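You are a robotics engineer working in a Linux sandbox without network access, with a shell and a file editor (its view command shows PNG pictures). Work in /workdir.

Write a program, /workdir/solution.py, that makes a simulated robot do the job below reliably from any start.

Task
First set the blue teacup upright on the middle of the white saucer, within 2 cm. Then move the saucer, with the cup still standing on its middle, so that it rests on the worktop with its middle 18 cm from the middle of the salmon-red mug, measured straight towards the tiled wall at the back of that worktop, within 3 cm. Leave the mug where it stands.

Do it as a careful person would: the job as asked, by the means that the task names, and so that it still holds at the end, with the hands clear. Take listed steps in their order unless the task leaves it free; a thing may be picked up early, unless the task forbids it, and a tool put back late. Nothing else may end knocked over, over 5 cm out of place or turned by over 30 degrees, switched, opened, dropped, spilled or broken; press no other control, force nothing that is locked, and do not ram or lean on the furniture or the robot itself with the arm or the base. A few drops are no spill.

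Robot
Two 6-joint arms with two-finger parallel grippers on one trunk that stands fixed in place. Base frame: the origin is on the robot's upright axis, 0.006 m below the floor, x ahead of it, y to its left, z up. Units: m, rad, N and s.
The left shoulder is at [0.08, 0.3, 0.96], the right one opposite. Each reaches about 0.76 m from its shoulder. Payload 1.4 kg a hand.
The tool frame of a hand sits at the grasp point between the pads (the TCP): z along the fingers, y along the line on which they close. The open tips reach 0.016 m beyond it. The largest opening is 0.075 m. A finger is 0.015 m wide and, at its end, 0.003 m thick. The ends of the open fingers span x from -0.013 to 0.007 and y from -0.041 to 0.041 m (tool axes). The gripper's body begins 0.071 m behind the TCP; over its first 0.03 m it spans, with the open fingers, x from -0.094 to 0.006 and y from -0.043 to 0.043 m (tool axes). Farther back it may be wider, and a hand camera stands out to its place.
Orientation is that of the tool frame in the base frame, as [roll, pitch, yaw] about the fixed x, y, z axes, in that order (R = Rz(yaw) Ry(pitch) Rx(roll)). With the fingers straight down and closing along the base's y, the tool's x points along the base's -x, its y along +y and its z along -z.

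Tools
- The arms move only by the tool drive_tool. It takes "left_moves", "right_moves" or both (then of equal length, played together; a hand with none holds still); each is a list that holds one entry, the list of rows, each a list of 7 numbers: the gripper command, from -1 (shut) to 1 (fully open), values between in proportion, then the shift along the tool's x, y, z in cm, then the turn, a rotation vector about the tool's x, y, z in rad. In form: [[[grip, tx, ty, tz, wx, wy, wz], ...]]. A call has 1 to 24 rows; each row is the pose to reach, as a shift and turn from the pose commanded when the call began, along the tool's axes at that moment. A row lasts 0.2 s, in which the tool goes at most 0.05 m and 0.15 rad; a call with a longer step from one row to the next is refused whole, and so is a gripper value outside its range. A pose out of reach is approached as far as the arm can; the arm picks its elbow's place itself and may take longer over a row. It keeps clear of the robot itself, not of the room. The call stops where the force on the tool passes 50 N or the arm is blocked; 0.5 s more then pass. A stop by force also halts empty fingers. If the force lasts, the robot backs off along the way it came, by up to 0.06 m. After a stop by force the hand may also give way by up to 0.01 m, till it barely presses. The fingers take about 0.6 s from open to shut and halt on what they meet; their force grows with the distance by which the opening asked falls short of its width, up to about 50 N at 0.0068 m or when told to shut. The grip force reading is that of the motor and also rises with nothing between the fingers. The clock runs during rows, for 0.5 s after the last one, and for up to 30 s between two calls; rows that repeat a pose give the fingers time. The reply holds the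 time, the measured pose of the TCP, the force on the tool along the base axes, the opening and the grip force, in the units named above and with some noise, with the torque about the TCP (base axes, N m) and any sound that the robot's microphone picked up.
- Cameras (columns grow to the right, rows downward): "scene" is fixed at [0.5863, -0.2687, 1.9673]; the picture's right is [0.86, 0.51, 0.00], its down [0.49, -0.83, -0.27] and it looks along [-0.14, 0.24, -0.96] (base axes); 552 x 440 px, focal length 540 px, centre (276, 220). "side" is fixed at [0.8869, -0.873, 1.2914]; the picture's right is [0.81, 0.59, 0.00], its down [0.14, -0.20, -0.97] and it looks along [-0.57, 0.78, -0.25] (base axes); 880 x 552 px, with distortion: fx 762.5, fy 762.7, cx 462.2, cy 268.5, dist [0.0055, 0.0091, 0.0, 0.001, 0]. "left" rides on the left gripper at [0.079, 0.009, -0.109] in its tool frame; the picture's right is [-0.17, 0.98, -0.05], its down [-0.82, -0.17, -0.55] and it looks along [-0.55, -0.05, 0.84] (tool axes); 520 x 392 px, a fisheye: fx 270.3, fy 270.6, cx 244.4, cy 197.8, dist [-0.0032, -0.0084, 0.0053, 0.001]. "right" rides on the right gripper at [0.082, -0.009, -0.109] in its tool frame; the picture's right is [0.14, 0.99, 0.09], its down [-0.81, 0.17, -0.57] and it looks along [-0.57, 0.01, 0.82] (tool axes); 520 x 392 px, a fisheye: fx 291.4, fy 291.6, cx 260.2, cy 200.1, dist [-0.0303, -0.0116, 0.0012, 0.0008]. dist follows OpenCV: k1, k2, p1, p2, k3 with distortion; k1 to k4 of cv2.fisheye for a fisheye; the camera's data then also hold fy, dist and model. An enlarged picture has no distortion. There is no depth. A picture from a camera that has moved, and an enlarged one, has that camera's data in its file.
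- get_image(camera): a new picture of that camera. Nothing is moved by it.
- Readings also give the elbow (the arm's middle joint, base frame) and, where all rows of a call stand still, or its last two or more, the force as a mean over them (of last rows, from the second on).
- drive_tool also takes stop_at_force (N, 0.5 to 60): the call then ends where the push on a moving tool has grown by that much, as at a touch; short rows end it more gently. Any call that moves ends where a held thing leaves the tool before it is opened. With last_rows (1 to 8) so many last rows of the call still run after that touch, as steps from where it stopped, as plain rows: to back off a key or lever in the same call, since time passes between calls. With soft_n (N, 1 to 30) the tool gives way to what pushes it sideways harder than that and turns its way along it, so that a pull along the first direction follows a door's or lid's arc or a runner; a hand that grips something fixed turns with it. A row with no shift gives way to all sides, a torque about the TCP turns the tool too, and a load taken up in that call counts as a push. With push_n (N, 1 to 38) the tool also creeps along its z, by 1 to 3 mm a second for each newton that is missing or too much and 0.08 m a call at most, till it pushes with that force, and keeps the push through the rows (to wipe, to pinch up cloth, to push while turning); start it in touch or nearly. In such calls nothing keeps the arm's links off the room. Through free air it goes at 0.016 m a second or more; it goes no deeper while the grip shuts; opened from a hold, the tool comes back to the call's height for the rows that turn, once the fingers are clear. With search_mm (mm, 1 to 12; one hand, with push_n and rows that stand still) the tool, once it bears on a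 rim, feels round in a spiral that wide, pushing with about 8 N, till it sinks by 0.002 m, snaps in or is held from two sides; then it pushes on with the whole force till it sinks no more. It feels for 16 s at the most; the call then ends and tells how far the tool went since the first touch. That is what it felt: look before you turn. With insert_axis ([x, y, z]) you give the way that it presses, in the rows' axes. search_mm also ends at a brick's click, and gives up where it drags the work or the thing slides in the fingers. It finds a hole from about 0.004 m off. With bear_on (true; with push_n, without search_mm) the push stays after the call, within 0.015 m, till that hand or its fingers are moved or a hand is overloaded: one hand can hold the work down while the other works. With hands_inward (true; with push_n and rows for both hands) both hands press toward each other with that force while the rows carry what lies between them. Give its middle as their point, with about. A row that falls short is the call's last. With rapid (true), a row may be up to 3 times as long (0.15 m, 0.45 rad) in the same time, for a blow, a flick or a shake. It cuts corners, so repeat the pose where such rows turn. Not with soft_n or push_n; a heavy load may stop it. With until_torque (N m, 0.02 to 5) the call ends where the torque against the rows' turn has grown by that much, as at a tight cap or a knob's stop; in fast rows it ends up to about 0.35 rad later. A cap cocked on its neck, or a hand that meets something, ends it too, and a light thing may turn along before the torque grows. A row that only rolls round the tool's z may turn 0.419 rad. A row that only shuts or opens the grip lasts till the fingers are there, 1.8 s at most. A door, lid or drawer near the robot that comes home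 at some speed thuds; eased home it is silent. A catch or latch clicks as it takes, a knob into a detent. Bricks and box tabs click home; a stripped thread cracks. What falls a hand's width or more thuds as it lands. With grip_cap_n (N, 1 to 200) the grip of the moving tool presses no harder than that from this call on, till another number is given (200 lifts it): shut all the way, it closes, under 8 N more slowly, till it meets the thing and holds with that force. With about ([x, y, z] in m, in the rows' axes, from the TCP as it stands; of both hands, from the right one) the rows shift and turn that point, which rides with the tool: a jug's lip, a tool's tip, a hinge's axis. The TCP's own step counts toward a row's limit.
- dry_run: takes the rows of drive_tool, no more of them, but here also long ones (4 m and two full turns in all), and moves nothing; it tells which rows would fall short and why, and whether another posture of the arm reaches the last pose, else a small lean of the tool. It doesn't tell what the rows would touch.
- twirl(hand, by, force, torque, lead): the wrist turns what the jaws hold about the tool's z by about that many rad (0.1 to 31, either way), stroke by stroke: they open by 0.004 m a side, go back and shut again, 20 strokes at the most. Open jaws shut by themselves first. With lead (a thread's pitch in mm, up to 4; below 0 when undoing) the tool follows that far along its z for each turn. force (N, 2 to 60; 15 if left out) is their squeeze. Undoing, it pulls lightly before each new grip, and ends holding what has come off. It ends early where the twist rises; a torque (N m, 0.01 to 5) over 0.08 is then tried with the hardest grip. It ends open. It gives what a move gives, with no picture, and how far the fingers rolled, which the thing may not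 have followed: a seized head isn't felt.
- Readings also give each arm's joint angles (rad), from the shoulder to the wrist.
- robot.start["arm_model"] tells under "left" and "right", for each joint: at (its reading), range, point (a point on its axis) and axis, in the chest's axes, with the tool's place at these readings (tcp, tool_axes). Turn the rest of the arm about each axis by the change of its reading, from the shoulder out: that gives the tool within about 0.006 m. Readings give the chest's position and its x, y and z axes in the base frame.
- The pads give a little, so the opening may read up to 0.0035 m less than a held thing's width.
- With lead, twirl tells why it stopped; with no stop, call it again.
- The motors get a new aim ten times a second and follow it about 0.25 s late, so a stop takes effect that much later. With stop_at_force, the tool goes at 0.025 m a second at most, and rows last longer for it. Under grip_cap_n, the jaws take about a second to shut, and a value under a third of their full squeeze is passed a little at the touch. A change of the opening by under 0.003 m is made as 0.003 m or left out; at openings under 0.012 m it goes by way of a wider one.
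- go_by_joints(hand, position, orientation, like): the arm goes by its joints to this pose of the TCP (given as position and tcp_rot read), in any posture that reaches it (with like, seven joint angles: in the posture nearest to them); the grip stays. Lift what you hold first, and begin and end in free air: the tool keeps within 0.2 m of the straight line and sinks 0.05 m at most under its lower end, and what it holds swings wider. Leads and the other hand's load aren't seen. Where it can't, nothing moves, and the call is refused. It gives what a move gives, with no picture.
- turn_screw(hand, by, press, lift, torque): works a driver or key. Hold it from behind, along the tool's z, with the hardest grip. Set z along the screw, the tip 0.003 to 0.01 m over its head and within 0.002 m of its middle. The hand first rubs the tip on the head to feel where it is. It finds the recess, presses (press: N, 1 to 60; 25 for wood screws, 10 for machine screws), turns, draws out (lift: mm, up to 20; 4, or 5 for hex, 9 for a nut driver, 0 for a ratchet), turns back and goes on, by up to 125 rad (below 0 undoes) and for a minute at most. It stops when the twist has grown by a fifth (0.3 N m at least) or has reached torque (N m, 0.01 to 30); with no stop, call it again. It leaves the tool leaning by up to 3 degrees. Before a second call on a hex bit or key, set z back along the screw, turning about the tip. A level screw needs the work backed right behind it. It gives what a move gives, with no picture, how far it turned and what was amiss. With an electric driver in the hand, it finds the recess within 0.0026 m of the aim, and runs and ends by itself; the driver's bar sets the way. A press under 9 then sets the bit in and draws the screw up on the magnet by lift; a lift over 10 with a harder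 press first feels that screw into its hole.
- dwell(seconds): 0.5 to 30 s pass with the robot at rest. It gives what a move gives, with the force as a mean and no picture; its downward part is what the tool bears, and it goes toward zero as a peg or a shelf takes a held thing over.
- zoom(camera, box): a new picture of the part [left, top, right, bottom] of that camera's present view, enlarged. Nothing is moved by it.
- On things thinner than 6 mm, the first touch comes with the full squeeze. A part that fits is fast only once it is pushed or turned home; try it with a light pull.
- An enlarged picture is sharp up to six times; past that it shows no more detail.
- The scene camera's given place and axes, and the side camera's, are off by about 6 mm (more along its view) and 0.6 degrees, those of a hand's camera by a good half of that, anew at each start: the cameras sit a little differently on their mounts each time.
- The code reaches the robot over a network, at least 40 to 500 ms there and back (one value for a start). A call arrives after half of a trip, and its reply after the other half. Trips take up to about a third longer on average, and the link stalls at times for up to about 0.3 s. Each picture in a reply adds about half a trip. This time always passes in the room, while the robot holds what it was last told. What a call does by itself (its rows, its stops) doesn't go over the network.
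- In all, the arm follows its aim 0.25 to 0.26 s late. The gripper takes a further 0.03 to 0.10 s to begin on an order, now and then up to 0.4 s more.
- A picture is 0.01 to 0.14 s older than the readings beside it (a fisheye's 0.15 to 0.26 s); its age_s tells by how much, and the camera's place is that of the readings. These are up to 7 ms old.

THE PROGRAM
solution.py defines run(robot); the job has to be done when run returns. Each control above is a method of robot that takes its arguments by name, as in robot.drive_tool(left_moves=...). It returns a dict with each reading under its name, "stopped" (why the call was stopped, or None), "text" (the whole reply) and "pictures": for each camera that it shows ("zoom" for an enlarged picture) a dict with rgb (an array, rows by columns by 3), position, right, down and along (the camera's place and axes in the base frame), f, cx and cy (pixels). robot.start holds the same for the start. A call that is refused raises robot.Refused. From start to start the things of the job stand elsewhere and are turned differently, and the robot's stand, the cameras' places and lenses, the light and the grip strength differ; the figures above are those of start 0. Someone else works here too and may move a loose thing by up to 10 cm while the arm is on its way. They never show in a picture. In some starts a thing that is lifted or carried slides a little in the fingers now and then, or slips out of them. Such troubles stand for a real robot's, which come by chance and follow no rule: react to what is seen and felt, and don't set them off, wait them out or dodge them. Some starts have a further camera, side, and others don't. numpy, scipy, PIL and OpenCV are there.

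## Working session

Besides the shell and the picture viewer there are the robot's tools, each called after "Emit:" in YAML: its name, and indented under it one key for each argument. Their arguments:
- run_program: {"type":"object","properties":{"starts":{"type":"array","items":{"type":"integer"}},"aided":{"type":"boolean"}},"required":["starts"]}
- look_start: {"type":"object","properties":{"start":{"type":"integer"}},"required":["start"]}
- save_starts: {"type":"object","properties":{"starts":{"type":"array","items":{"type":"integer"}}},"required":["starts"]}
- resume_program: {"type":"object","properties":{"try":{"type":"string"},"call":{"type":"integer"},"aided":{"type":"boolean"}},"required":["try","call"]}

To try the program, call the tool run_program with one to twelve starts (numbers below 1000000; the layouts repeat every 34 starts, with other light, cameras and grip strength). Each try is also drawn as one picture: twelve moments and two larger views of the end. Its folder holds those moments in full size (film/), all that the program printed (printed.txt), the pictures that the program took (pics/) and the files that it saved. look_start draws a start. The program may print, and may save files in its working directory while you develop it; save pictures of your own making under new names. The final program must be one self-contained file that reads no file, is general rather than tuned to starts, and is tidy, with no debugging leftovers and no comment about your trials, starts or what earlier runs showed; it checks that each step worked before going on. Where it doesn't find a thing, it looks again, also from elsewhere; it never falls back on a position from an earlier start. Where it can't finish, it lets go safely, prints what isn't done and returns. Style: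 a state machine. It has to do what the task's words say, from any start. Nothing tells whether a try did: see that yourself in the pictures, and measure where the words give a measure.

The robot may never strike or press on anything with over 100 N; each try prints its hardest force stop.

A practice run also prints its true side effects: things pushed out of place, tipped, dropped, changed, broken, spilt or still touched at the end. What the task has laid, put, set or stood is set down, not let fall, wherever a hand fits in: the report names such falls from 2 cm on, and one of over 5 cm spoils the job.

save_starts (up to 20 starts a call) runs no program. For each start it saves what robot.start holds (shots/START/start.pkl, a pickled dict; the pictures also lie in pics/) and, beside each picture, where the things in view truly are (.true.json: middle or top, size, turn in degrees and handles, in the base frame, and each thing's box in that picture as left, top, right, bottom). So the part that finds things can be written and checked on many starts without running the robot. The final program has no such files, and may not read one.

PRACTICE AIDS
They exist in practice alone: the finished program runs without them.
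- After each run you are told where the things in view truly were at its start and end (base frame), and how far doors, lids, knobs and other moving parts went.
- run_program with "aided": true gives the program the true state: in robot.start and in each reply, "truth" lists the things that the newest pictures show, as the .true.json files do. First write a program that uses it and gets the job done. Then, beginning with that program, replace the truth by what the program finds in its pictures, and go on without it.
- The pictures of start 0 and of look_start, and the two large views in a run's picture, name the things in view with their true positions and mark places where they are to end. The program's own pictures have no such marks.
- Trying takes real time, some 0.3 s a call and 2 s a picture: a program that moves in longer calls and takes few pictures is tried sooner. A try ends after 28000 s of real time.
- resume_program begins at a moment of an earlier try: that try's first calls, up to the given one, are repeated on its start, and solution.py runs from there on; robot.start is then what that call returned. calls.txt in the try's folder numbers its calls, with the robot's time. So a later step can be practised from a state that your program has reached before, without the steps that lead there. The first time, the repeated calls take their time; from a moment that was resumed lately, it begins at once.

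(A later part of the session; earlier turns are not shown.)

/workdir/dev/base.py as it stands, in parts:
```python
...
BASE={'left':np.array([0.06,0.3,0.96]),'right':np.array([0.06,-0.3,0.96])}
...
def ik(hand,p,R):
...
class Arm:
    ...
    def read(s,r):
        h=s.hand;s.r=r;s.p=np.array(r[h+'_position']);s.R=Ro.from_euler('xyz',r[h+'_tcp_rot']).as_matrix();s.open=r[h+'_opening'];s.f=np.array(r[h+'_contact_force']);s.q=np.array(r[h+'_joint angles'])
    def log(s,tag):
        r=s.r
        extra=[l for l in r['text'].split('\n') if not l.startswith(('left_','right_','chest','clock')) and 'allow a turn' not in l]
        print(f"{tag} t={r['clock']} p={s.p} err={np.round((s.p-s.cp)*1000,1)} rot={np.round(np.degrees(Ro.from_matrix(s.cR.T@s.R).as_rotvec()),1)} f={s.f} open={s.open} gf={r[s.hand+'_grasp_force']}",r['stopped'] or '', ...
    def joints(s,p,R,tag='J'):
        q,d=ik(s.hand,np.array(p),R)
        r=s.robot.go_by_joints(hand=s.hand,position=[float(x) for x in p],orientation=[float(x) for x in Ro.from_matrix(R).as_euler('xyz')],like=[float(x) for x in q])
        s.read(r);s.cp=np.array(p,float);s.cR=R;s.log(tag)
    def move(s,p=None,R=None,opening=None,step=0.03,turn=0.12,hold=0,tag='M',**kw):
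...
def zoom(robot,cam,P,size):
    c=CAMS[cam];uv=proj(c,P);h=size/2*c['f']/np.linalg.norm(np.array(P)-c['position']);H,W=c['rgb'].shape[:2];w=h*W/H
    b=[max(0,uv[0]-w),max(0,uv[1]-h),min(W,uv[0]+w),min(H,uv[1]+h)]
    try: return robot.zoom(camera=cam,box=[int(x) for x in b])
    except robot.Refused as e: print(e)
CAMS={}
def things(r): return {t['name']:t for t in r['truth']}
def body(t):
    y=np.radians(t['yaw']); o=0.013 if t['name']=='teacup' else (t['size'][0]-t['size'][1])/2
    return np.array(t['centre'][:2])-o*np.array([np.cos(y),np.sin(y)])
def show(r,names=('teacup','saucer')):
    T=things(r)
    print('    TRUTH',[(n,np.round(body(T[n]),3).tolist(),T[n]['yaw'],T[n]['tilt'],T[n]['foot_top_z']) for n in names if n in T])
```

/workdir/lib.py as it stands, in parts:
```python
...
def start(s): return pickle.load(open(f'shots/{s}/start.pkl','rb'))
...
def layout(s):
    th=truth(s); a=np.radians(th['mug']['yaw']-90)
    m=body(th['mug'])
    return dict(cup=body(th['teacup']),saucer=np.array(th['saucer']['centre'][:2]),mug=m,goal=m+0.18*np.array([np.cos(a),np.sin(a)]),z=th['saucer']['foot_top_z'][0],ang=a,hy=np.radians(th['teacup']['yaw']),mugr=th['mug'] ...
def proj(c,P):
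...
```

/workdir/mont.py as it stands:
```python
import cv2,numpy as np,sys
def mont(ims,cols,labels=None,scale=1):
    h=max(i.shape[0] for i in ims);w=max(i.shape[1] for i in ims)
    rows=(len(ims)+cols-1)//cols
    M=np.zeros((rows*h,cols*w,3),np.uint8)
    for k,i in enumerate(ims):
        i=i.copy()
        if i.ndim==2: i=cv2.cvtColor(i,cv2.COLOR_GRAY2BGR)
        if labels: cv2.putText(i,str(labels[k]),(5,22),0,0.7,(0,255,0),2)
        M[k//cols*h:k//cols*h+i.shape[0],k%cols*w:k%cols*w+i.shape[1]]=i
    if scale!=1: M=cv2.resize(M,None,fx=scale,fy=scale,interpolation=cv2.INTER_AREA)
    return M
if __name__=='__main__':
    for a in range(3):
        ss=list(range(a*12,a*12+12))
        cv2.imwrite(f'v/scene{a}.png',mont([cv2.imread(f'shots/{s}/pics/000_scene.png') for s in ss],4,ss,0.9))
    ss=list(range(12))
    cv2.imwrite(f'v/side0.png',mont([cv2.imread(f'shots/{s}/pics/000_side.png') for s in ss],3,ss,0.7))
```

```bash
cd /workdir; D=$(ls -d runs/* | tail -1); cat $D/printed.txt; ls $D $D/pics
```

```text
J t=1.6 p=[ 0.5685 -0.2299  1.1583] err=[-1.1 -1.7  8.3] rot=[ 0.7 -0.5 -0.9] f=[-1.1 -0.4  2. ] open=0.075 gf=0.1  
[-0.103  0.15   0.     1.758 -0.354  0.675 -0.276] (array([-0.1038,  0.1496,  0.    ,  1.7568, -0.3549,  0.6743, -0.2765]), np.float64(0.37492589791941267))
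J t=3.6 p=[ 0.5675 -0.2259  1.1508] err=[-2.1  2.3  0.8] rot=[ 0.2 -0.1 -0.3] f=[-2.6  1.7 -1. ] open=0.075 gf=0.1  
[-0.175  0.332  0.     1.66  -0.415  0.599  1.285] (array([-0.1748,  0.3323,  0.    ,  1.6606, -0.4166,  0.5977,  1.2853]), np.float64(0.39155692482774873))
M t=6.0 p=[ 0.5679 -0.2263  1.1509] err=[-1.7  1.9  0.9] rot=[ 0.1 -0.2 -0.3] f=[-2.1  0.8 -0.7] open=0.0 gf=42.1  
M t=8.6 p=[ 0.5679 -0.2263  1.1509] err=[-1.7  1.9  0.9] rot=[ 0.1 -0.2 -0.3] f=[-1.9  0.5 -0.6] open=0.025 gf=0.1  
M t=12.3 p=[ 0.6127 -0.079   1.081 ] err=[-0.1 -1.9  4. ] rot=[ 0.  -0.8  0.5] f=[-6.9 -3.2 -3.8] open=0.025 gf=0.1  
M t=14.0 p=[ 0.6378 -0.0676  1.0363] err=[-2.8 -1.7  9.3] rot=[ 0.  -0.7  0.5] f=[ 1.5 -0.7  1.8] open=0.025 gf=0.0  
M t=18.1 p=[ 0.5937 -0.0833  1.0388] err=[-0.5  1.3 -8.2] rot=[ 0.9  0.1 -0.3] f=[-1.1  1.8 -1.7] open=0.025 gf=0.3  
M t=25.8 p=[ 0.5968 -0.0853  1.0413] err=[ 2.6 -0.7 -5.7] rot=[-1.   0.2  0.2] f=[6.5 3.2 1.4] open=0.025 gf=0.1  
M t=27.7 p=[ 0.6696 -0.0519  1.0506] err=[-2.5  1.3  3.6] rot=[ 0.5 -0.   0.2] f=[-12.7  -5.2  -2.7] open=0.025 gf=0.1  
(array([ 0.4684,  0.7608,  0.    ,  0.9865,  0.3486,  1.6444, -1.5282]), np.float64(0.48078774467554114)) [ 0.473  0.747  0.     1.004  0.337  1.649 -1.524]
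M t=28.8 p=[ 0.6883 -0.045   1.053 ] err=[-2.4  0.7  6. ] rot=[0.7 0.  0.2] f=[-13.   -6.7  -3.6] open=0.025 gf=0.0  
(array([ 0.4652,  0.8875,  0.    ,  0.762 ,  0.4464,  1.6417, -1.5298]), np.float64(0.498838394340663)) [ 0.469  0.869  0.     0.78   0.433  1.646 -1.524]
M t=29.8 p=[ 0.6976 -0.0407  1.0539] err=[-2.3  1.2  6.9] rot=[0.7 0.1 0.3] f=[-12.   -5.6  -4.7] open=0.025 gf=0.0  
(array([ 0.4637,  0.9742,  0.    ,  0.6012,  0.5205,  1.6404, -1.5305]), np.float64(0.5079183246007476)) [ 0.468  0.955  0.     0.618  0.51   1.646 -1.524]
M t=30.8 p=[ 0.7073 -0.0374  1.0533] err=[-1.9  0.8  6.3] rot=[0.8 0.  0.2] f=[-6.3 -2.2  1.3] open=0.025 gf=0.0  
(array([ 0.4623,  1.1584,  0.    ,  0.2402,  0.6972,  1.6392, -1.5312]), np.float64(0.5170321099074906)) [ 0.466  1.115  0.     0.311  0.656  1.644 -1.525]
M t=31.8 p=[ 0.7073 -0.0372  1.0537] err=[-11.2  -2.7   6.7] rot=[0.8 0.  0.2] f=[-2.  -0.5  0. ] open=0.025 gf=0.0  ['right hand out of reach, approached as far as the arm can: row 1 (row 1: the arm is stretched; short by 0.01 m and 0.0 rad)']
(array([ 0.4609,  1.166 ,  0.    ,  0.2402,  0.6895,  1.638 , -1.5319]), np.float64(0.5261779952673007)) [ 0.466  1.122  0.     0.297  0.663  1.644 -1.525]
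M t=32.8 p=[ 0.7082 -0.0368  1.0531] err=[-19.5  -6.1   6.1] rot=[0.9 0.  0.3] f=[-1.1 -1.4  1.9] open=0.025 gf=0.1  ['right hand out of reach, approached as far as the arm can: row 1 (row 1: the arm is stretched; short by 0.01 m and 0.0 rad)']
(array([ 0.4596,  1.1733,  0.    ,  0.2402,  0.6821,  1.6368, -1.5326]), np.float64(0.5353543394045044)) [ 0.466  1.136  0.     0.271  0.672  1.644 -1.527]
M t=34.5 p=[ 0.6197 -0.077   1.037 ] err=[-15.3  -8.9 -10. ] rot=[-0.9 -0.  -0. ] f=[9.6 4.6 2. ] open=0.025 gf=0.1  
runs/004_start24:
calls.txt
film
film.png
gFalse.pkl
gTrue.pkl
ghalf.pkl
gshut.pkl
pics
printed.txt
solution.py

runs/004_start24/pics:
000_left.json
000_left.png
000_right.json
000_right.png
000_scene.json
000_scene.png
000_side.json
000_side.png
002_zoom.json
002_zoom.png
004_zoom.json
004_zoom.png
007_zoom.json
007_zoom.png
008_right.json
008_right.png
010_zoom.json
010_zoom.png
013_right.json
013_right.png
015_right.json
015_right.png
018_right.json
018_right.png
022_right.json
022_right.png
```

```bash
cd /workdir; python -c "
from lib import *
D='runs/004_start24/'
ims=[]
for n in ['gFalse','gTrue','gshut','ghalf']:
    p,R,c=pickle.load(open(D+n+'.pkl','rb'))
    im=(255*(c['rgb'][:,:,::-1]/255.)**0.55).astype(np.uint8).copy()
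    ax=0 if n=='gFalse' else 1
    for a in np.arange(-0.12,0.121,0.02):
        for b in np.arange(-0.24,0.041,0.02):
            v=np.zeros(3);v[ax]=a;v[2]=b
            u=proj(c,p+R@v); cv2.circle(im,tuple(int(x) for x in u),4 if abs(a)+abs(b)<1e-6 else 2,(0,0,255) if min(abs(a),abs(b))<1e-6 else (0,255,0),-1)
    ims.append(im)
cv2.imwrite('v/a.png',mont(ims,2))
cv2.imwrite('v/b.png',mont([cv2.imread(f) for f in sorted(glob.glob(D+'pics/*right.png'))],3))
"
```

```text
(no output)
```

View /workdir/v/a.png

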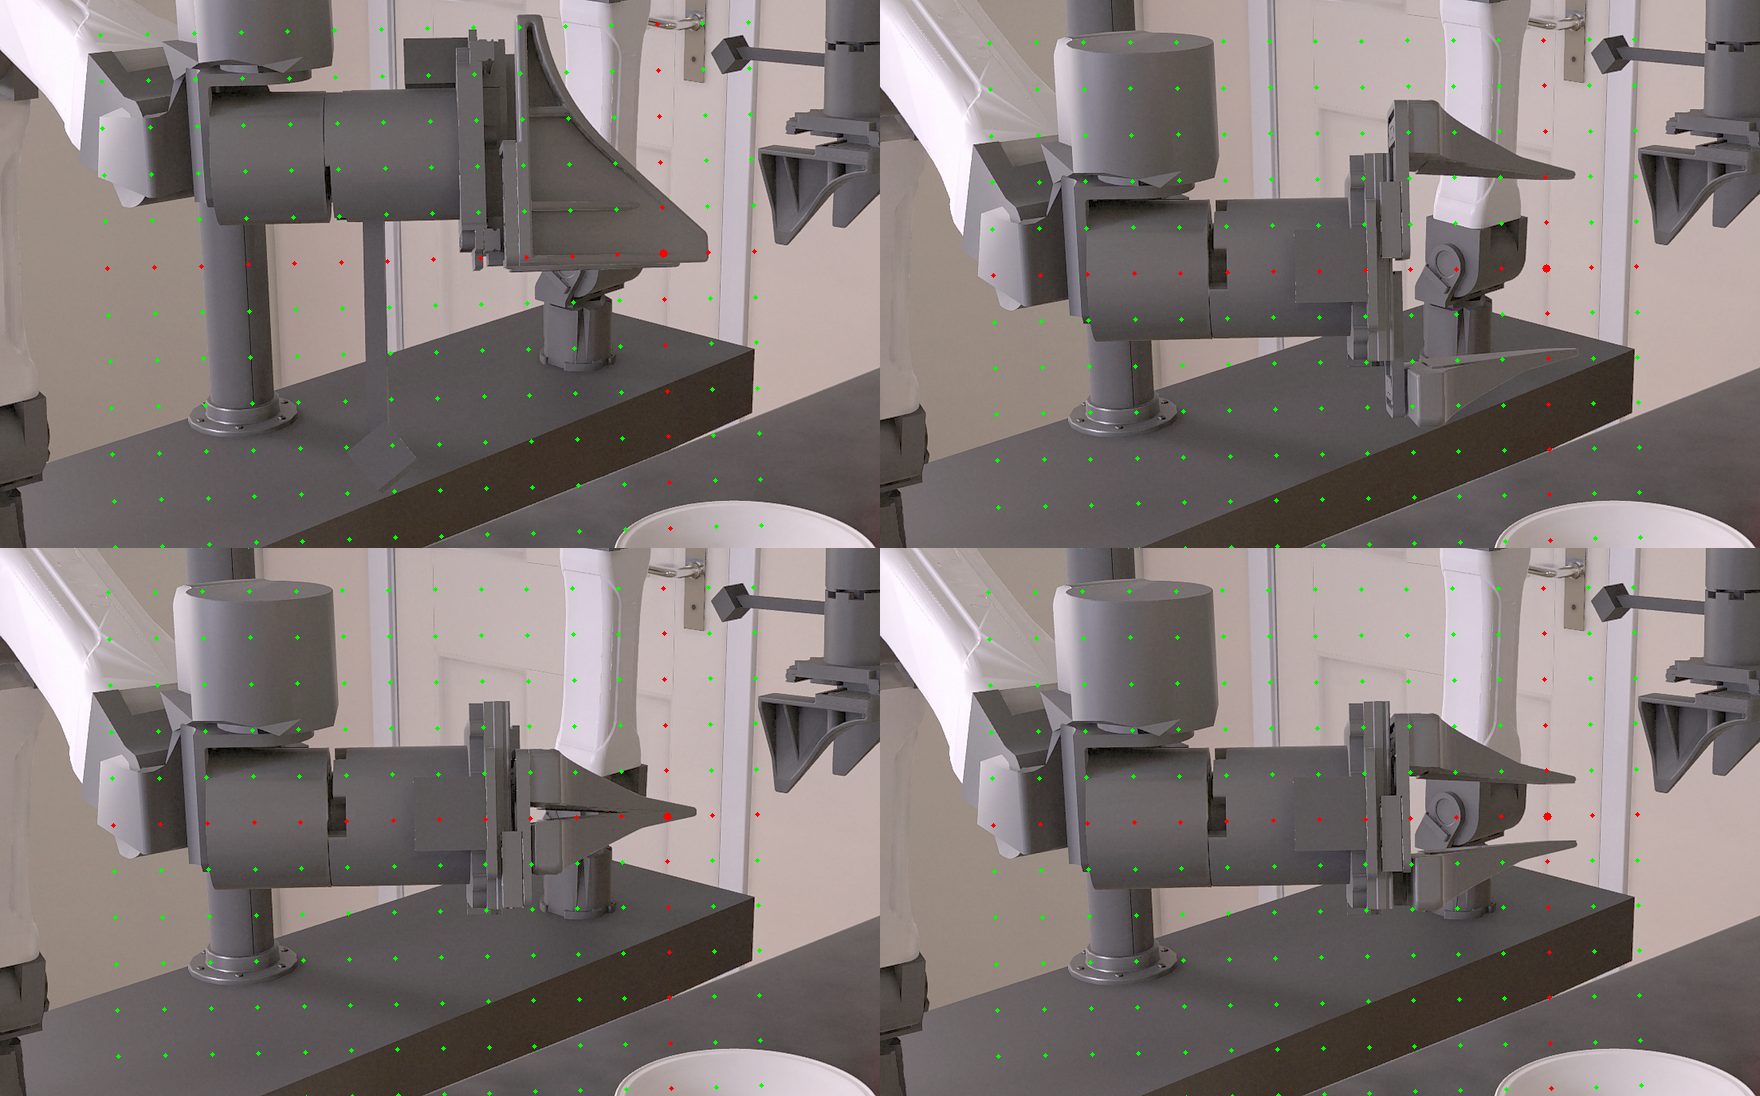

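View /workdir/v/b.png

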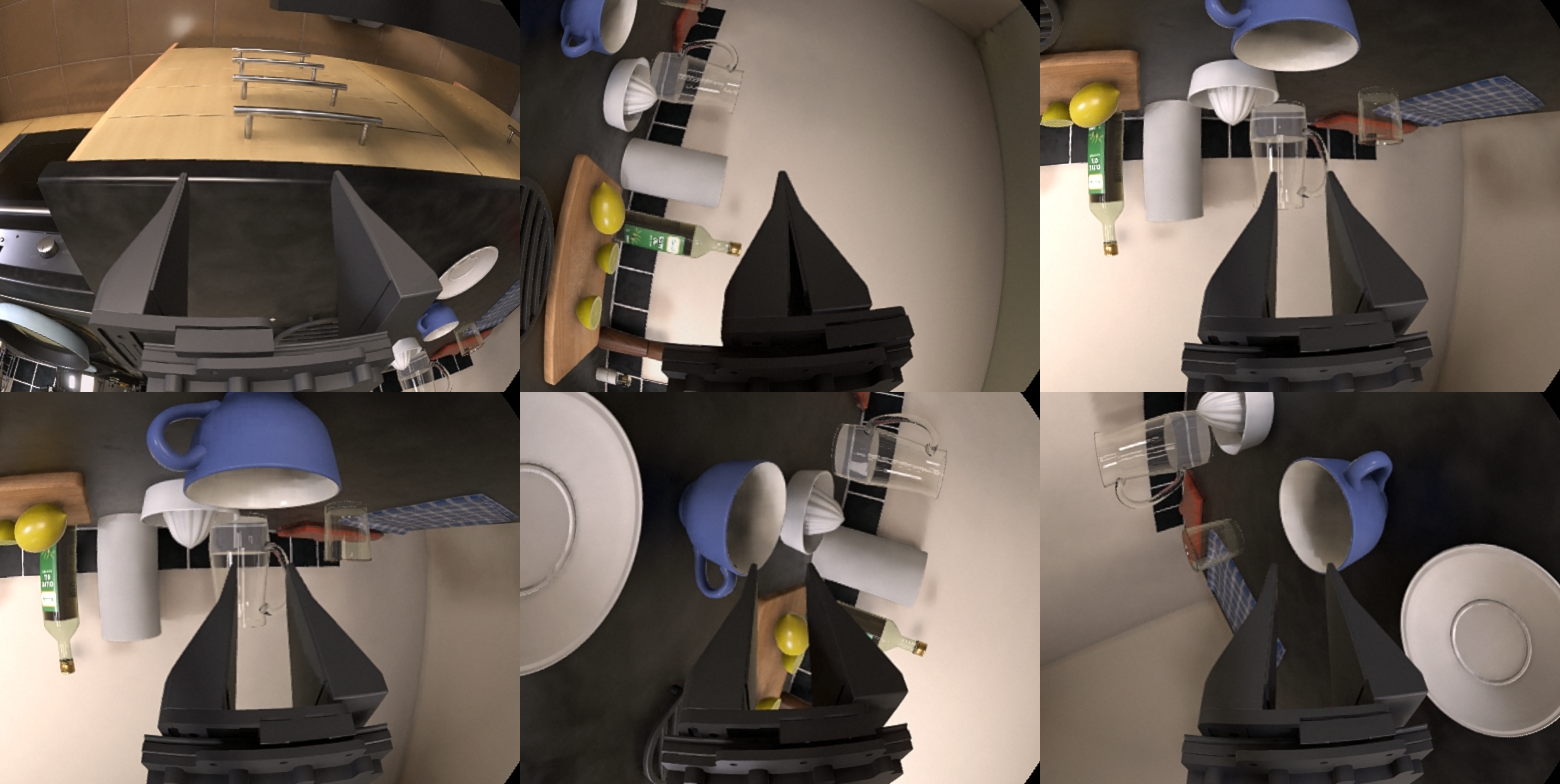

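```bash
cd /workdir; cat >> dev/base.py <<'E'
import builtins
_log=open('log.txt','w')
def print(*a): builtins.print(*a,file=_log,flush=True)
Z=np.array([0,0,1.])
def rim_rot(phi,beta,a2,side):
    n=np.array([np.cos(phi),np.sin(phi),0]); e=-np.cos(beta)*Z-np.sin(beta)*n; y=side*(np.cos(beta)*n-np.sin(beta)*Z)
    x=np.cross(y,e); z=np.cos(a2)*e-np.sin(a2)*x
    return np.stack([np.cross(y,z),y,z],1),n,e
def ok(hand,p,R,dmax=0.512):
    q,d=ik(hand,p,R)
    return d<dmax and abs(q[4])<1.5 and abs(q[6])<2.0 and q[3]<2.9
E
cat > t1.py <<'E'
exec(open('dev/base.py').read()); del print
d2=np.radians
for D in (0.6,0.64,0.66,0.68,0.70,0.715,0.73,0.745,0.76):
    C=np.array([0.08+D,-0.3,0.972]); out=[]
    for b in range(0,85,5):
        sol=[]
        for side in (1,-1):
          for a2 in range(-30,75,5):
            for phi in range(60,305,5):
                R,n,e=rim_rot(d2(phi),d2(b),d2(a2),side); p=C+0.041*n+0.004*e
                cam=(p+R@[0.087,0,-0.122])[2]-0.016-0.91
                if cam>0.035 and ok('right',p,R): sol.append((side,a2,phi,round(np.degrees(np.arccos(-R[2,2]))),round(float(cam),3)))
        if sol: out.append((b,len(sol),sorted(set(s[1] for s in sol)),sol[0]))
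        if len(out)>2: break
    print(D); [print('   ',o) for o in out]
for a2 in (0,10,20,30,40):
  for D in np.arange(0.7,0.3,-0.01):
    C=np.array([0.08+D,-0.3,0.972+0.03])
    if any(ok('right',C+0.041*rim_rot(d2(phi),d2(6),d2(a2),1)[1],rim_rot(d2(phi),d2(6),d2(a2),1)[0]) for phi in range(60,305,5)): print(a2,round(D,2));break
E
python t1.py
```

```text
0.6
    (0, 78, [45, 50, 55], (1, 45, 90, 45, 0.067))
    (5, 88, [45, 50, 55], (1, 45, 90, 45, 0.067))
    (10, 106, [-30, 40, 45, 50, 55], (1, -30, 210, 31, 0.189))
0.64
    (0, 18, [55], (1, 55, 85, 55, 0.041))
    (5, 22, [55], (1, 55, 85, 55, 0.041))
    (10, 34, [50, 55], (1, 50, 105, 51, 0.054))
0.66
    (5, 2, [55], (1, 55, 110, 55, 0.041))
    (10, 10, [55], (1, 55, 105, 56, 0.041))
    (15, 16, [55], (1, 55, 100, 56, 0.041))
0.68
    (20, 6, [55], (1, 55, 120, 57, 0.041))
    (25, 14, [55], (1, 55, 110, 59, 0.041))
    (30, 32, [50, 55], (1, 50, 120, 56, 0.053))
0.7
    (30, 6, [55], (1, 55, 125, 60, 0.041))
    (35, 18, [50, 55], (1, 50, 135, 58, 0.052))
    (40, 44, [-30, 45, 50, 55], (1, -30, 210, 48, 0.157))
0.715
    (40, 10, [55], (1, 55, 125, 64, 0.042))
    (45, 44, [-30, -25, 45, 50, 55], (1, -30, 210, 52, 0.149))
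    (50, 126, [-30, -25, -20, -15, -10, 30, 35, 40, 45, 50, 55], (1, -30, 200, 56, 0.139))
0.73
    (45, 8, [55], (1, 55, 130, 66, 0.042))
    (50, 36, [-30, -25, 45, 50, 55], (1, -30, 215, 56, 0.139))
    (55, 154, [-30, -25, -20, -15, -10, -5, 25, 30, 35, 40, 45, 50, 55, 60], (1, -30, 205, 60, 0.129))
0.745
    (55, 30, [-30, 50, 55, 60], (1, -30, 220, 60, 0.129))
    (60, 152, [-30, -25, -20, -15, -10, -5, 0, 15, 20, 25, 30, 35, 40, 45, 50, 55, 60], (1, -30, 205, 64, 0.119))
    (65, 304, [-30, -25, -20, -15, -10, -5, 0, 5, 10, 15, 20, 25, 30, 35, 40, 45, 50, 55, 60], (1, -30, 200, 69, 0.107))
0.76
    (60, 12, [55, 60], (1, 55, 140, 73, 0.043))
    (65, 96, [-30, -25, -20, -15, -10, 20, 25, 30, 35, 40, 45, 50, 55, 60], (1, -30, 210, 69, 0.107))
    (70, 274, [-30, -25, -20, -15, -10, -5, 0, 5, 10, 15, 20, 25, 30, 35, 40, 45, 50, 55, 60, 65], (1, -30, 205, 73, 0.096))
0 0.47
10 0.46
20 0.5
30 0.53
40 0.58
```

```bash
cd /workdir; cat > dev/vis.py <<'E'
import numpy as np, cv2
from scipy.ndimage import map_coordinates, gaussian_filter1d, maximum_filter
from scipy.spatial.transform import Rotation
Z = np.array([0.0, 0.0, 1.0])
def unit(v):
    return v / (np.linalg.norm(v, axis=-1, keepdims=True) + 1e-12)
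def heading(a):
    a=np.asarray(a,float)
    return np.stack([np.cos(a), np.sin(a), 0 * a], -1)
def turn_between(a, b):
    c = np.cross(a, b)
    return Rotation.from_rotvec(unit(c) * np.arctan2(np.linalg.norm(c), a @ b)).as_matrix()

class View:
    def __init__(self, picture):
        self.data = picture
        self.place = np.array(picture['position'], float)
        self.axes = np.array([picture[k] for k in ('right', 'down', 'along')], float)
        self.rgb = cv2.GaussianBlur(picture['rgb'].astype(np.float32), (0, 0), 0.7)
        r, g, b = np.log(self.rgb + 14).transpose(2, 0, 1)
        self.layers = {'red': r, 'green': g, 'blueness': b - r, 'redness': r - g}
        self.size = np.array(r.shape[::-1])
    def project(self, points):
        x, y, z = np.moveaxis((points - self.place) @ self.axes.T, -1, 0)
        c = self.data
        if c.get('model') == 'fisheye':
            r = np.hypot(x, y) + 1e-9
            t = np.arctan2(r, z)
            k = t * np.polyval([*c['dist'][::-1], 1], t * t) / r
        else:
            k = 1 / np.maximum(z, 1e-6)
        return np.stack([c['cx'] + c['f'] * x * k, c['cy'] + c.get('fy', c['f']) * y * k], -1) - 0.5
    def shows(self, px):
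        return ((px >= 0) & (px <= self.size - 1)).all(-1)
    def sample(self, layer, px):
        return map_coordinates(self.layers[layer], [px[..., 1], px[..., 0]], order=1, mode='nearest')

CUP_WALL = np.array([[0.0235, 0.007], [0.0305, 0.0145], [0.0365, 0.0235], [0.0403, 0.034], [0.0418, 0.045], [0.0428, 0.060]])
def ring(radius, height, layer, count=72):
    out = heading(np.arange(count) * 2 * np.pi / count)
    return out * radius + Z * height, np.cross(Z, out), out, layer
def flanks(wall, eye, layer, count=16):
    z = np.linspace(wall[0, 1] + 0.002, wall[-1, 1] - 0.002, count)
    r = np.interp(z, wall[:, 1], wall[:, 0])
    slope = np.gradient(r, z)
    c = (r + (eye[2] - z) * slope) / np.hypot(eye[0], eye[1])
    seen = np.abs(c) < 0.95
    z, r, slope = (np.tile(v[seen], 2)[:, None] for v in (z, r, slope))
    half = np.arccos(c[seen])
    out = heading(np.arctan2(eye[1], eye[0]) + np.r_[half, -half])
    points, normal = out * r + Z * z, unit(out - Z * slope)
    return points, unit(np.cross(normal, points - eye)), normal, layer
def outline(kind, eye):
    if kind == 'saucer':
        return [ring(0.0745, 0.0185, 'green')]
    if kind == 'cup':
        return [ring(0.0415, 0.062, 'red'), flanks(CUP_WALL, eye, 'blueness')]
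    return [ring(0.037, 0.095, 'green'), flanks(np.array([[0.0385, 0.01], [0.0385, 0.09]]), eye, 'redness', 6)]

def seek(view, kind, feet, gap=0.003):
    total, count = 0, 0
    for points, _, out, layer in outline(kind, view.place - feet.mean(0)):
        points, out = points[::2], out[::2]
        inner, outer = (view.sample(layer, view.project(feet[:, None] + points + s * out)) for s in (-gap, gap))
        total = total + np.clip(inner - outer, -0.2, 0.4).sum(1) / 0.4
        count += len(points)
    return total / count

def fit(view, kind, foot, axis=Z, scale=1.0, slack=(0.05, 0.05, 0.05, 0.1, 0.1, 1e-5), reach=0.006, draw=None):
    lean = turn_between(Z, axis)
    def pose(v):
        return foot + v[:3], lean @ Rotation.from_rotvec([v[3], v[4], 0]).as_matrix(), scale + v[5]
    def image(v, points):
        p, R, s = pose(v)
        return view.project(p + s * points @ R.T)
    v = np.zeros(6)
    px_per_m = view.data['f'] / np.linalg.norm(foot - view.place)
    tol = max(0.6, 0.0005 * px_per_m)
    for share in (1, 0.7, 0.5, 0.35):
        p, R, _ = pose(v)
        steps = np.arange(-1, 1.001, 0.05) * (max(2.0, reach * share * px_per_m) + 1)
        found = []
        for points, along, out, layer in outline(kind, R.T @ (view.place - p)):
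            px = image(v, points)
            normal = unit(image(v, points + 1e-4 * along) - px)[:, ::-1] * [1, -1]
            normal *= np.sign(((image(v, points + 1e-4 * out) - px) * normal).sum(1))[:, None]
            line = px[:, None] + steps[:, None] * normal[:, None]
            drop = view.sample(layer, line - 1.2*normal[:, None]) - view.sample(layer, line + 1.2*normal[:, None])
            best = drop.argmax(1)
            good = (drop.max(1) > 0.08) & (best > 0) & (best < len(steps) - 1) & view.shows(px)
            found.append((points, px + steps[best, None] * normal, normal, good))
        points, edge, normal, good = (np.concatenate(c) for c in zip(*found))
        def miss(w):
            return ((image(w, points) - edge) * normal).sum(1)
        for width in (4, 3, 2, 1.5, 1, 1):
            e = miss(v)
            J = np.stack([(miss(v + d) - e) / 1e-5 for d in np.eye(6) * 1e-5], 1)
            w = good / (1 + (e / (tol * width * (0.6 + share))) ** 2) ** 2 / (2*tol) ** 2
            prior = 1 / np.square(slack)
            v = v - np.linalg.solve(J.T @ (J * w[:, None]) + np.diag(prior), J.T @ (w * e) + prior * v)
    p, R, s = pose(v)
    inl = good & (np.abs(miss(v)) < 1.5 * tol)
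    if draw is not None:
        for a,b in zip(image(v,points),inl): cv2.circle(draw,tuple(int(round(x*8)) for x in a),10,(0,255,0) if b else (0,0,255),-1,cv2.LINE_AA,3)
    return p, R[:, 2], s, float(inl.mean())
def grid(centre, half, step):
    return centre + np.stack(np.meshgrid(*[np.arange(-h, h + 1e-9, step) for h in half]), -1).reshape(-1, 3)
def locate(view,kind,foot,half=(0.04,0.04,0.03),draw=None):
    g=grid(foot,half,0.005); g=grid(g[seek(view,kind,g,0.004).argmax()],[0.008]*3,0.002)
    return fit(view,kind,g[seek(view,kind,g,0.002).argmax()],draw=draw)
E
cat > t2.py <<'E'
from lib import *
exec(open('dev/vis.py').read())
np.set_printoptions(precision=4,suppress=True)
def load(f):
    c=json.load(open(f[:-4]+'.json')); c['rgb']=cv2.imread(f)[:,:,::-1].copy(); return c
ims=[]
for f,s in [('runs/003_start0/pics/001_zoom.png',0),('runs/003_start0/pics/005_zoom.png',0)]+[(f'runs/004_start24/pics/{n}_right.png',24) for n in ('013','015','018','022')]:
    L=layout(s); c=load(f); v=View(c); im=cv2.imread(f)
    for k in ('cup','saucer'):
        t=np.r_[L[k],L['z']]
        p,a,sc,q=locate(v,k,t,draw=im); print(f[-13:],k,np.round((p-t)*1000,1),np.round(np.degrees(a[:2]),1),q)
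    ims.append(im[:,100:652] if im.shape[1]>600 else im)
cv2.imwrite('v/a.png',mont(ims,3))
E
time python t2.py
```

```text
/001_zoom.png cup [  4.3 -11.5   9.8] [ 0.4 -0.3] 0.9423076923076923
/001_zoom.png saucer [-39.  33.  30.] [0. 0.] 0.0
/005_zoom.png cup [ 5.2 -0.4 41.6] [-0.2 -0. ] 0.9875
/005_zoom.png saucer [11.3  2.9  0.7] [-0.4 -2.1] 1.0
013_right.png cup [-5.6  2.4  7.3] [-0.2 -0.7] 0.625
013_right.png saucer [ 14. -42.  26.] [0. 0.] 0.0
015_right.png cup [-5.   3.5  5.9] [-0.2 -0.7] 0.8173076923076923
015_right.png saucer [ 24.  32. -24.] [0. 0.] 0.0
018_right.png cup [-2.7 -0.4 12.5] [-1.6 -1.2] 0.5576923076923077
018_right.png saucer [ 4.1  3.1 10.4] [ 0.4 -2. ] 0.4861111111111111
022_right.png cup [-5.6 -4.7  7.4] [-1.5 -1.8] 0.6530612244897959
022_right.png saucer [-2.   1.6  5.5] [-1.1 -0.6] 0.7083333333333334
real	0m1.240s
user	0m1.216s
sys	0m0.088s
```

View /workdir/v/a.png

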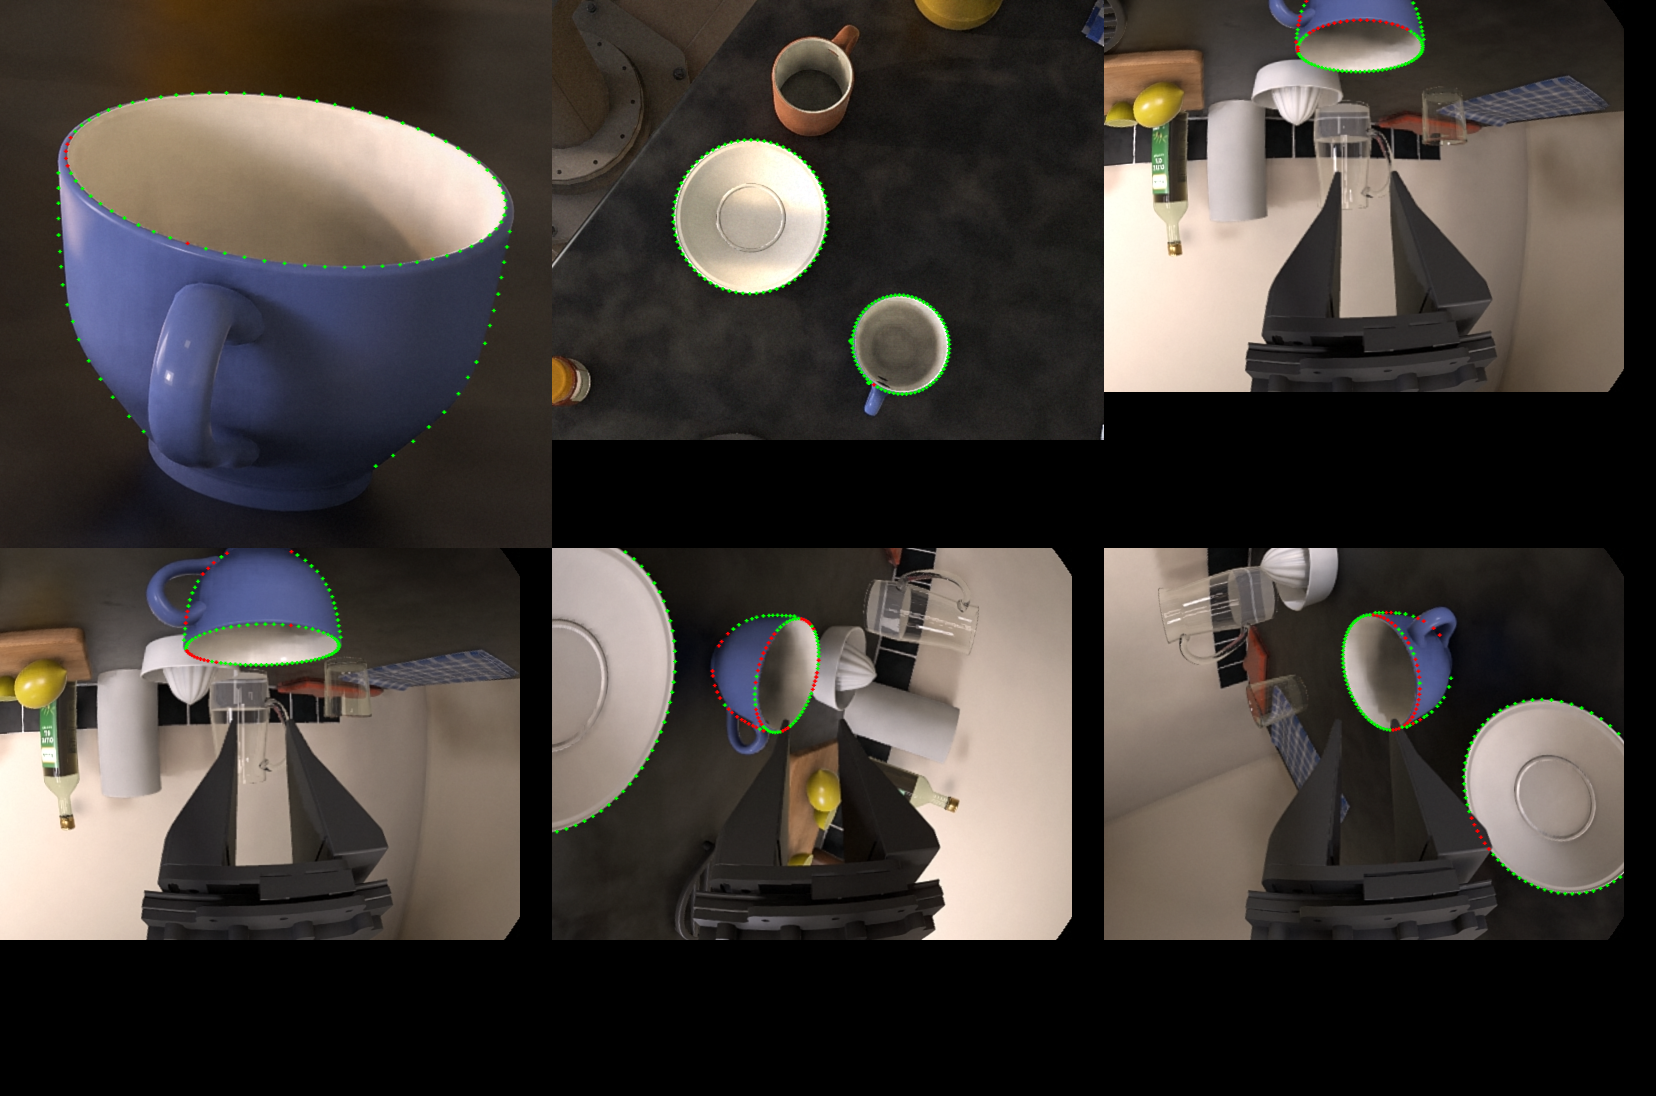

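```bash
cd /workdir; sed -i "s/'red': r, /'red': 1.7 * r - b, /" dev/vis.py
cat >> dev/base.py <<'E'
def settle(A,p,R,n=3,**kw):
    A.move(p,R,**kw); print('     dq',A.q-ik(A.hand,A.cp,A.cR)[0])
    for i in range(n):
        e=p-A.p
        if np.linalg.norm(e)<0.002: break
        A.move(A.cp+e,tag='  c');
def look(robot,A,kind,t):
    r=robot.get_image(camera=A.hand); p,a,s,q=locate(View(r['pictures'][A.hand]),kind,t)
    print('  LOOK',kind,np.round((p-t)*1000,1),np.round(np.degrees(a[:2]),1),q); show(r)
    return p,a
E
cat > dev/e2.py <<'E'
def run(robot):
    CAMS.update(robot.start['pictures']);T=things(robot.start);z0=T['saucer']['foot_top_z'][0]
    A=Arm(robot,'right');d=np.radians;B=BASE['right']
    if A.p[2]<1: A.move(A.p+[0,0,0.13])
    cup=np.r_[body(T['teacup']),z0]; sau=np.r_[body(T['saucer']),z0]; v=cup-B; az=np.arctan2(v[1],v[0]); D=np.hypot(*v[:2])-0.02
    if D<0.66: beta,a2,side=6,52,1
    elif D>0.735: beta,a2,side=60,0,1
    elif D>0.70: beta,a2,side=52,30,1
    else: beta,a2,side=30,52,1
    best=None
    for phi in np.arange(60,300,5):
        R,n,e=rim_rot(az+d(phi),d(beta),d(a2),side); p=cup+0.062*Z+0.041*n+0.004*e
        q,w=ik('right',p,R)
        if abs(q[6])<2 and (best is None or w+0.02*abs(q[5]-1.57)<best[0]): best=(w+0.02*abs(q[5]-1.57),phi,R,n,e,p)
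    w,phi,R,n,e,p=best; print(D,w,phi)
    up=unit(-e+0.5*Z)
    A.joints(p+0.06*up+0.08*Z-0.12*heading(az),R)
    A.move(p+0.045*up-0.02*heading(az),opening=0.035,hold=1)
    c,ax=look(robot,A,'cup',cup); off=c-cup
    settle(A,p+off,R,step=0.01); look(robot,A,'cup',cup)
    zoom(robot,'side',cup+0.05*Z,0.2)
    for o in (0.025,0.018,0.012,0.0):
        A.move(opening=o); show(zoom(robot,'side',cup+0.05*Z,0.2))
    A.move(A.cp+0.04*Z-0.03*heading(az),step=0.01); r=zoom(robot,'side',cup+0.08*Z,0.2); show(r)
    robot.get_image(camera='right')
    v=sau-B; az2=np.arctan2(v[1],v[0]); best=None
    for b2 in range(6,40,3):
      for phi2 in np.arange(60,300,5):
        R2,n2,e2=rim_rot(az2+d(phi2),d(b2),d(a2),side); p2=sau+0.068*Z+0.041*n2+0.004*e2
        q,w=ik('right',p2,R2)
        if ok('right',p2+0.04*Z,R2) and (best is None or abs(q[5]-1.57)<best[0]): best=(abs(q[5]-1.57),b2,phi2,R2,p2,e2)
      if best: break
    _,b2,phi2,R2,p2,e2=best; print(b2,phi2)
    settle(A,p2+off+0.03*Z,R2,step=0.02,turn=0.08); show(zoom(robot,'side',sau+0.06*Z,0.2)); look(robot,A,'saucer',sau)
    settle(A,p2+off,R2,step=0.01,n=1); show(zoom(robot,'side',sau+0.06*Z,0.2))
    A.move(opening=0.014);A.move(opening=0.03); show(zoom(robot,'side',sau+0.06*Z,0.2))
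    A.move(A.cp-0.05*e2,step=0.015); show(zoom(robot,'side',sau+0.06*Z,0.2))
E
cat dev/vis.py dev/base.py dev/e2.py > solution.py
cat > sheet.py <<'E'
from lib import *
import sys
d=sys.argv[1]; pat=sys.argv[2] if len(sys.argv)>2 else ''; out=sys.argv[3] if len(sys.argv)>3 else 'v/a.png'
d=glob.glob(f'runs/{d}*')[0]
fs=[f for f in sorted(glob.glob(d+'/pics/*.png')) if any(p in os.path.basename(f) for p in pat.split(',')) and '/000_' not in f]
ims=[cv2.imread(f) for f in fs]; ims=[(255*(cv2.resize(i,(400,int(400*i.shape[0]/i.shape[1])),interpolation=cv2.INTER_AREA)/255.)**0.7).astype(np.uint8) for i in ims]
cv2.imwrite(out,mont(ims,4,[os.path.basename(f)[:3] for f in fs]))
E
```

```text
(no output)
```

Emit:
run_program:
  starts: [10,24,14,17]
  aided: true

```text
start 10: the program ran to its end; ended at 26 s after 32 calls; force stops 0; side effects: none; picture: runs/005_start10/film.png
truly, at the start (base frame, m): teacup middle [0.767, -0.023, 0.948], turned -75.0 degrees; saucer middle [0.478, -0.047, 0.927], turned 128.0 degrees; deep worktop top [0.858, 0.012, 0.917], turned -86.0 degrees; mug middle [0.404, 0.2, 0.963], turned 94.0 degrees; coffee jar lid middle [0.491, 0.422, 1.025], turned -77.0 degrees; coffee jar middle [0.491, 0.422, 0.976], turned -77.0 degrees; top drawer unit drawer middle [0.561, -0.34, 0.786], slid to 0.0 (shut 0.0, open 0.475); teaspoon middle [0.626, -0.412, 0.924], turned 38.0 degrees
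truly, at the end (base frame, m): teacup middle [0.776, -0.018, 0.948], turned -79.0 degrees; saucer middle [0.478, -0.047, 0.927], turned 128.0 degrees; deep worktop top [0.858, 0.012, 0.917], turned -86.0 degrees; mug middle [0.404, 0.2, 0.963], turned 94.0 degrees; coffee jar lid middle [0.491, 0.422, 1.025], turned -77.0 degrees; coffee jar middle [0.491, 0.422, 0.976], turned -77.0 degrees; trivet middle [0.673, -0.249, 0.926], turned -111.0 degrees; top drawer unit drawer middle [0.561, -0.34, 0.786], slid to 0.0 (shut 0.0, open 0.475); teaspoon middle [0.626, -0.412, 0.924], turned 38.0 degrees
truly, parts that move: top drawer unit drawer slides from 0 (shut) to 475 (open) mm: 0 at the start, 0 to 0 on the way, 0 at the end

start 24: the program ran to its end; ended at 33 s after 32 calls; force stops 0; side effects: none; picture: runs/005_start24/film.png
truly, at the start (base frame, m): teacup middle [0.656, -0.071, 0.948], turned -104.0 degrees; saucer middle [0.51, -0.073, 0.927], turned -86.0 degrees; deep worktop top [0.876, -0.077, 0.917], turned -93.0 degrees; mug middle [0.496, 0.193, 0.964], turned 87.0 degrees; top drawer unit drawer middle [0.539, -0.39, 0.786], slid to 0.0 (shut 0.0, open 0.475); juice glass middle [0.624, -0.581, 0.959], turned -41.0 degrees; teaspoon middle [0.64, -0.469, 0.924], turned -48.0 degrees
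truly, at the end (base frame, m): teacup middle [0.669, 0.029, 0.948], turned -98.0 degrees; saucer middle [0.51, -0.073, 0.927], turned -86.0 degrees; deep worktop top [0.876, -0.077, 0.917], turned -93.0 degrees; mug middle [0.496, 0.193, 0.964], turned 87.0 degrees; trivet middle [0.681, -0.326, 0.926], turned -93.0 degrees; lemon juicer middle [0.879, -0.048, 0.956], turned -41.0 degrees
truly, parts that move: top drawer unit drawer slides from 0 (shut) to 475 (open) mm: 0 at the start, 0 to 0 on the way, 0 at the end

start 14: the program ran to its end; ended at 42 s after 34 calls; force stops 0; side effects: none; picture: runs/005_start14/film.png
truly, at the start (base frame, m): teacup middle [0.741, -0.053, 0.948], turned -100.0 degrees; saucer middle [0.494, -0.103, 0.927], turned 53.0 degrees; deep worktop top [0.895, -0.044, 0.917], turned -85.0 degrees; top drawer unit drawer middle [0.604, -0.4, 0.786], slid to 0.0 (shut 0.0, open 0.475); mug middle [0.441, 0.18, 0.965], turned 95.0 degrees; trivet middle [0.69, -0.36, 0.926], turned -32.0 degrees; second drawer unit drawer middle [0.604, -0.4, 0.642], slid to 0.0 (shut 0.0, open 0.475)
truly, at the end (base frame, m): teacup middle [0.794, -0.065, 0.948], turned -100.0 degrees; saucer middle [0.494, -0.103, 0.927], turned 53.0 degrees; deep worktop top [0.895, -0.044, 0.917], turned -85.0 degrees; mug middle [0.441, 0.18, 0.965], turned 95.0 degrees; trivet middle [0.69, -0.36, 0.926], turned -32.0 degrees; top drawer unit drawer middle [0.604, -0.4, 0.786], slid to 0.0 (shut 0.0, open 0.475); tumbler middle [0.832, 0.193, 0.963], turned -135.0 degrees; lemon juicer middle [0.933, -0.036, 0.954], turned -80.0 degrees; lemon middle [0.923, -0.207, 0.962], turned -55.0 degrees
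truly, parts that move: top drawer unit drawer slides from 0 (shut) to 475 (open) mm: 0 at the start, 0 to 0 on the way, 0 at the end; second drawer unit drawer slides from 0 (shut) to 475 (open) mm: 0 at the start, 0 to 0 on the way, 0 at the end

start 17: the program ran to its end; ended at 23 s after 32 calls; force stops 0; side effects: teacup tipped; picture: runs/005_start17/film.png
truly, at the start (base frame, m): teacup middle [0.705, -0.069, 0.942], turned -90.0 degrees; saucer middle [0.504, -0.153, 0.921], turned -168.0 degrees; deep worktop top [0.852, -0.104, 0.911], turned -90.0 degrees; tumbler middle [0.386, -0.387, 0.957], turned 58.0 degrees; mug middle [0.406, 0.171, 0.957], turned 90.0 degrees; box grater middle [0.492, 0.414, 1.029], turned 178.0 degrees; top drawer unit drawer middle [0.532, -0.434, 0.78], slid to 0.0 (shut 0.0, open 0.475); juice glass middle [0.603, -0.657, 0.952], turned -149.0 degrees; teaspoon middle [0.646, -0.512, 0.918], turned -47.0 degrees; trivet middle [0.641, -0.305, 0.92], turned -58.0 degrees
truly, at the end (base frame, m): teacup middle [0.757, -0.16, 0.94], turned -102.0 degrees; saucer middle [0.504, -0.153, 0.921], turned -168.0 degrees; deep worktop top [0.852, -0.104, 0.911], turned -90.0 degrees; mug middle [0.406, 0.171, 0.957], turned 90.0 degrees; box grater middle [0.492, 0.414, 1.029], turned 178.0 degrees; trivet middle [0.641, -0.305, 0.92], turned -58.0 degrees; tumbler middle [0.386, -0.387, 0.957], turned 58.0 degrees; lid middle [0.782, 0.166, 1.006], turned 14.0 degrees; spice jar middle [0.782, 0.166, 0.961], turned 14.0 degrees; lemon middle [0.854, -0.258, 0.956], turned -68.0 degrees; top drawer unit drawer middle [0.532, -0.434, 0.78], slid to 0.0 (shut 0.0, open 0.475); lemon juicer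 middle [0.891, -0.076, 0.947], turned -85.0 degrees
truly, parts that move: top drawer unit drawer slides from 0 (shut) to 475 (open) mm: 0 at the start, 0 to 0 on the way, 0 at the end
```

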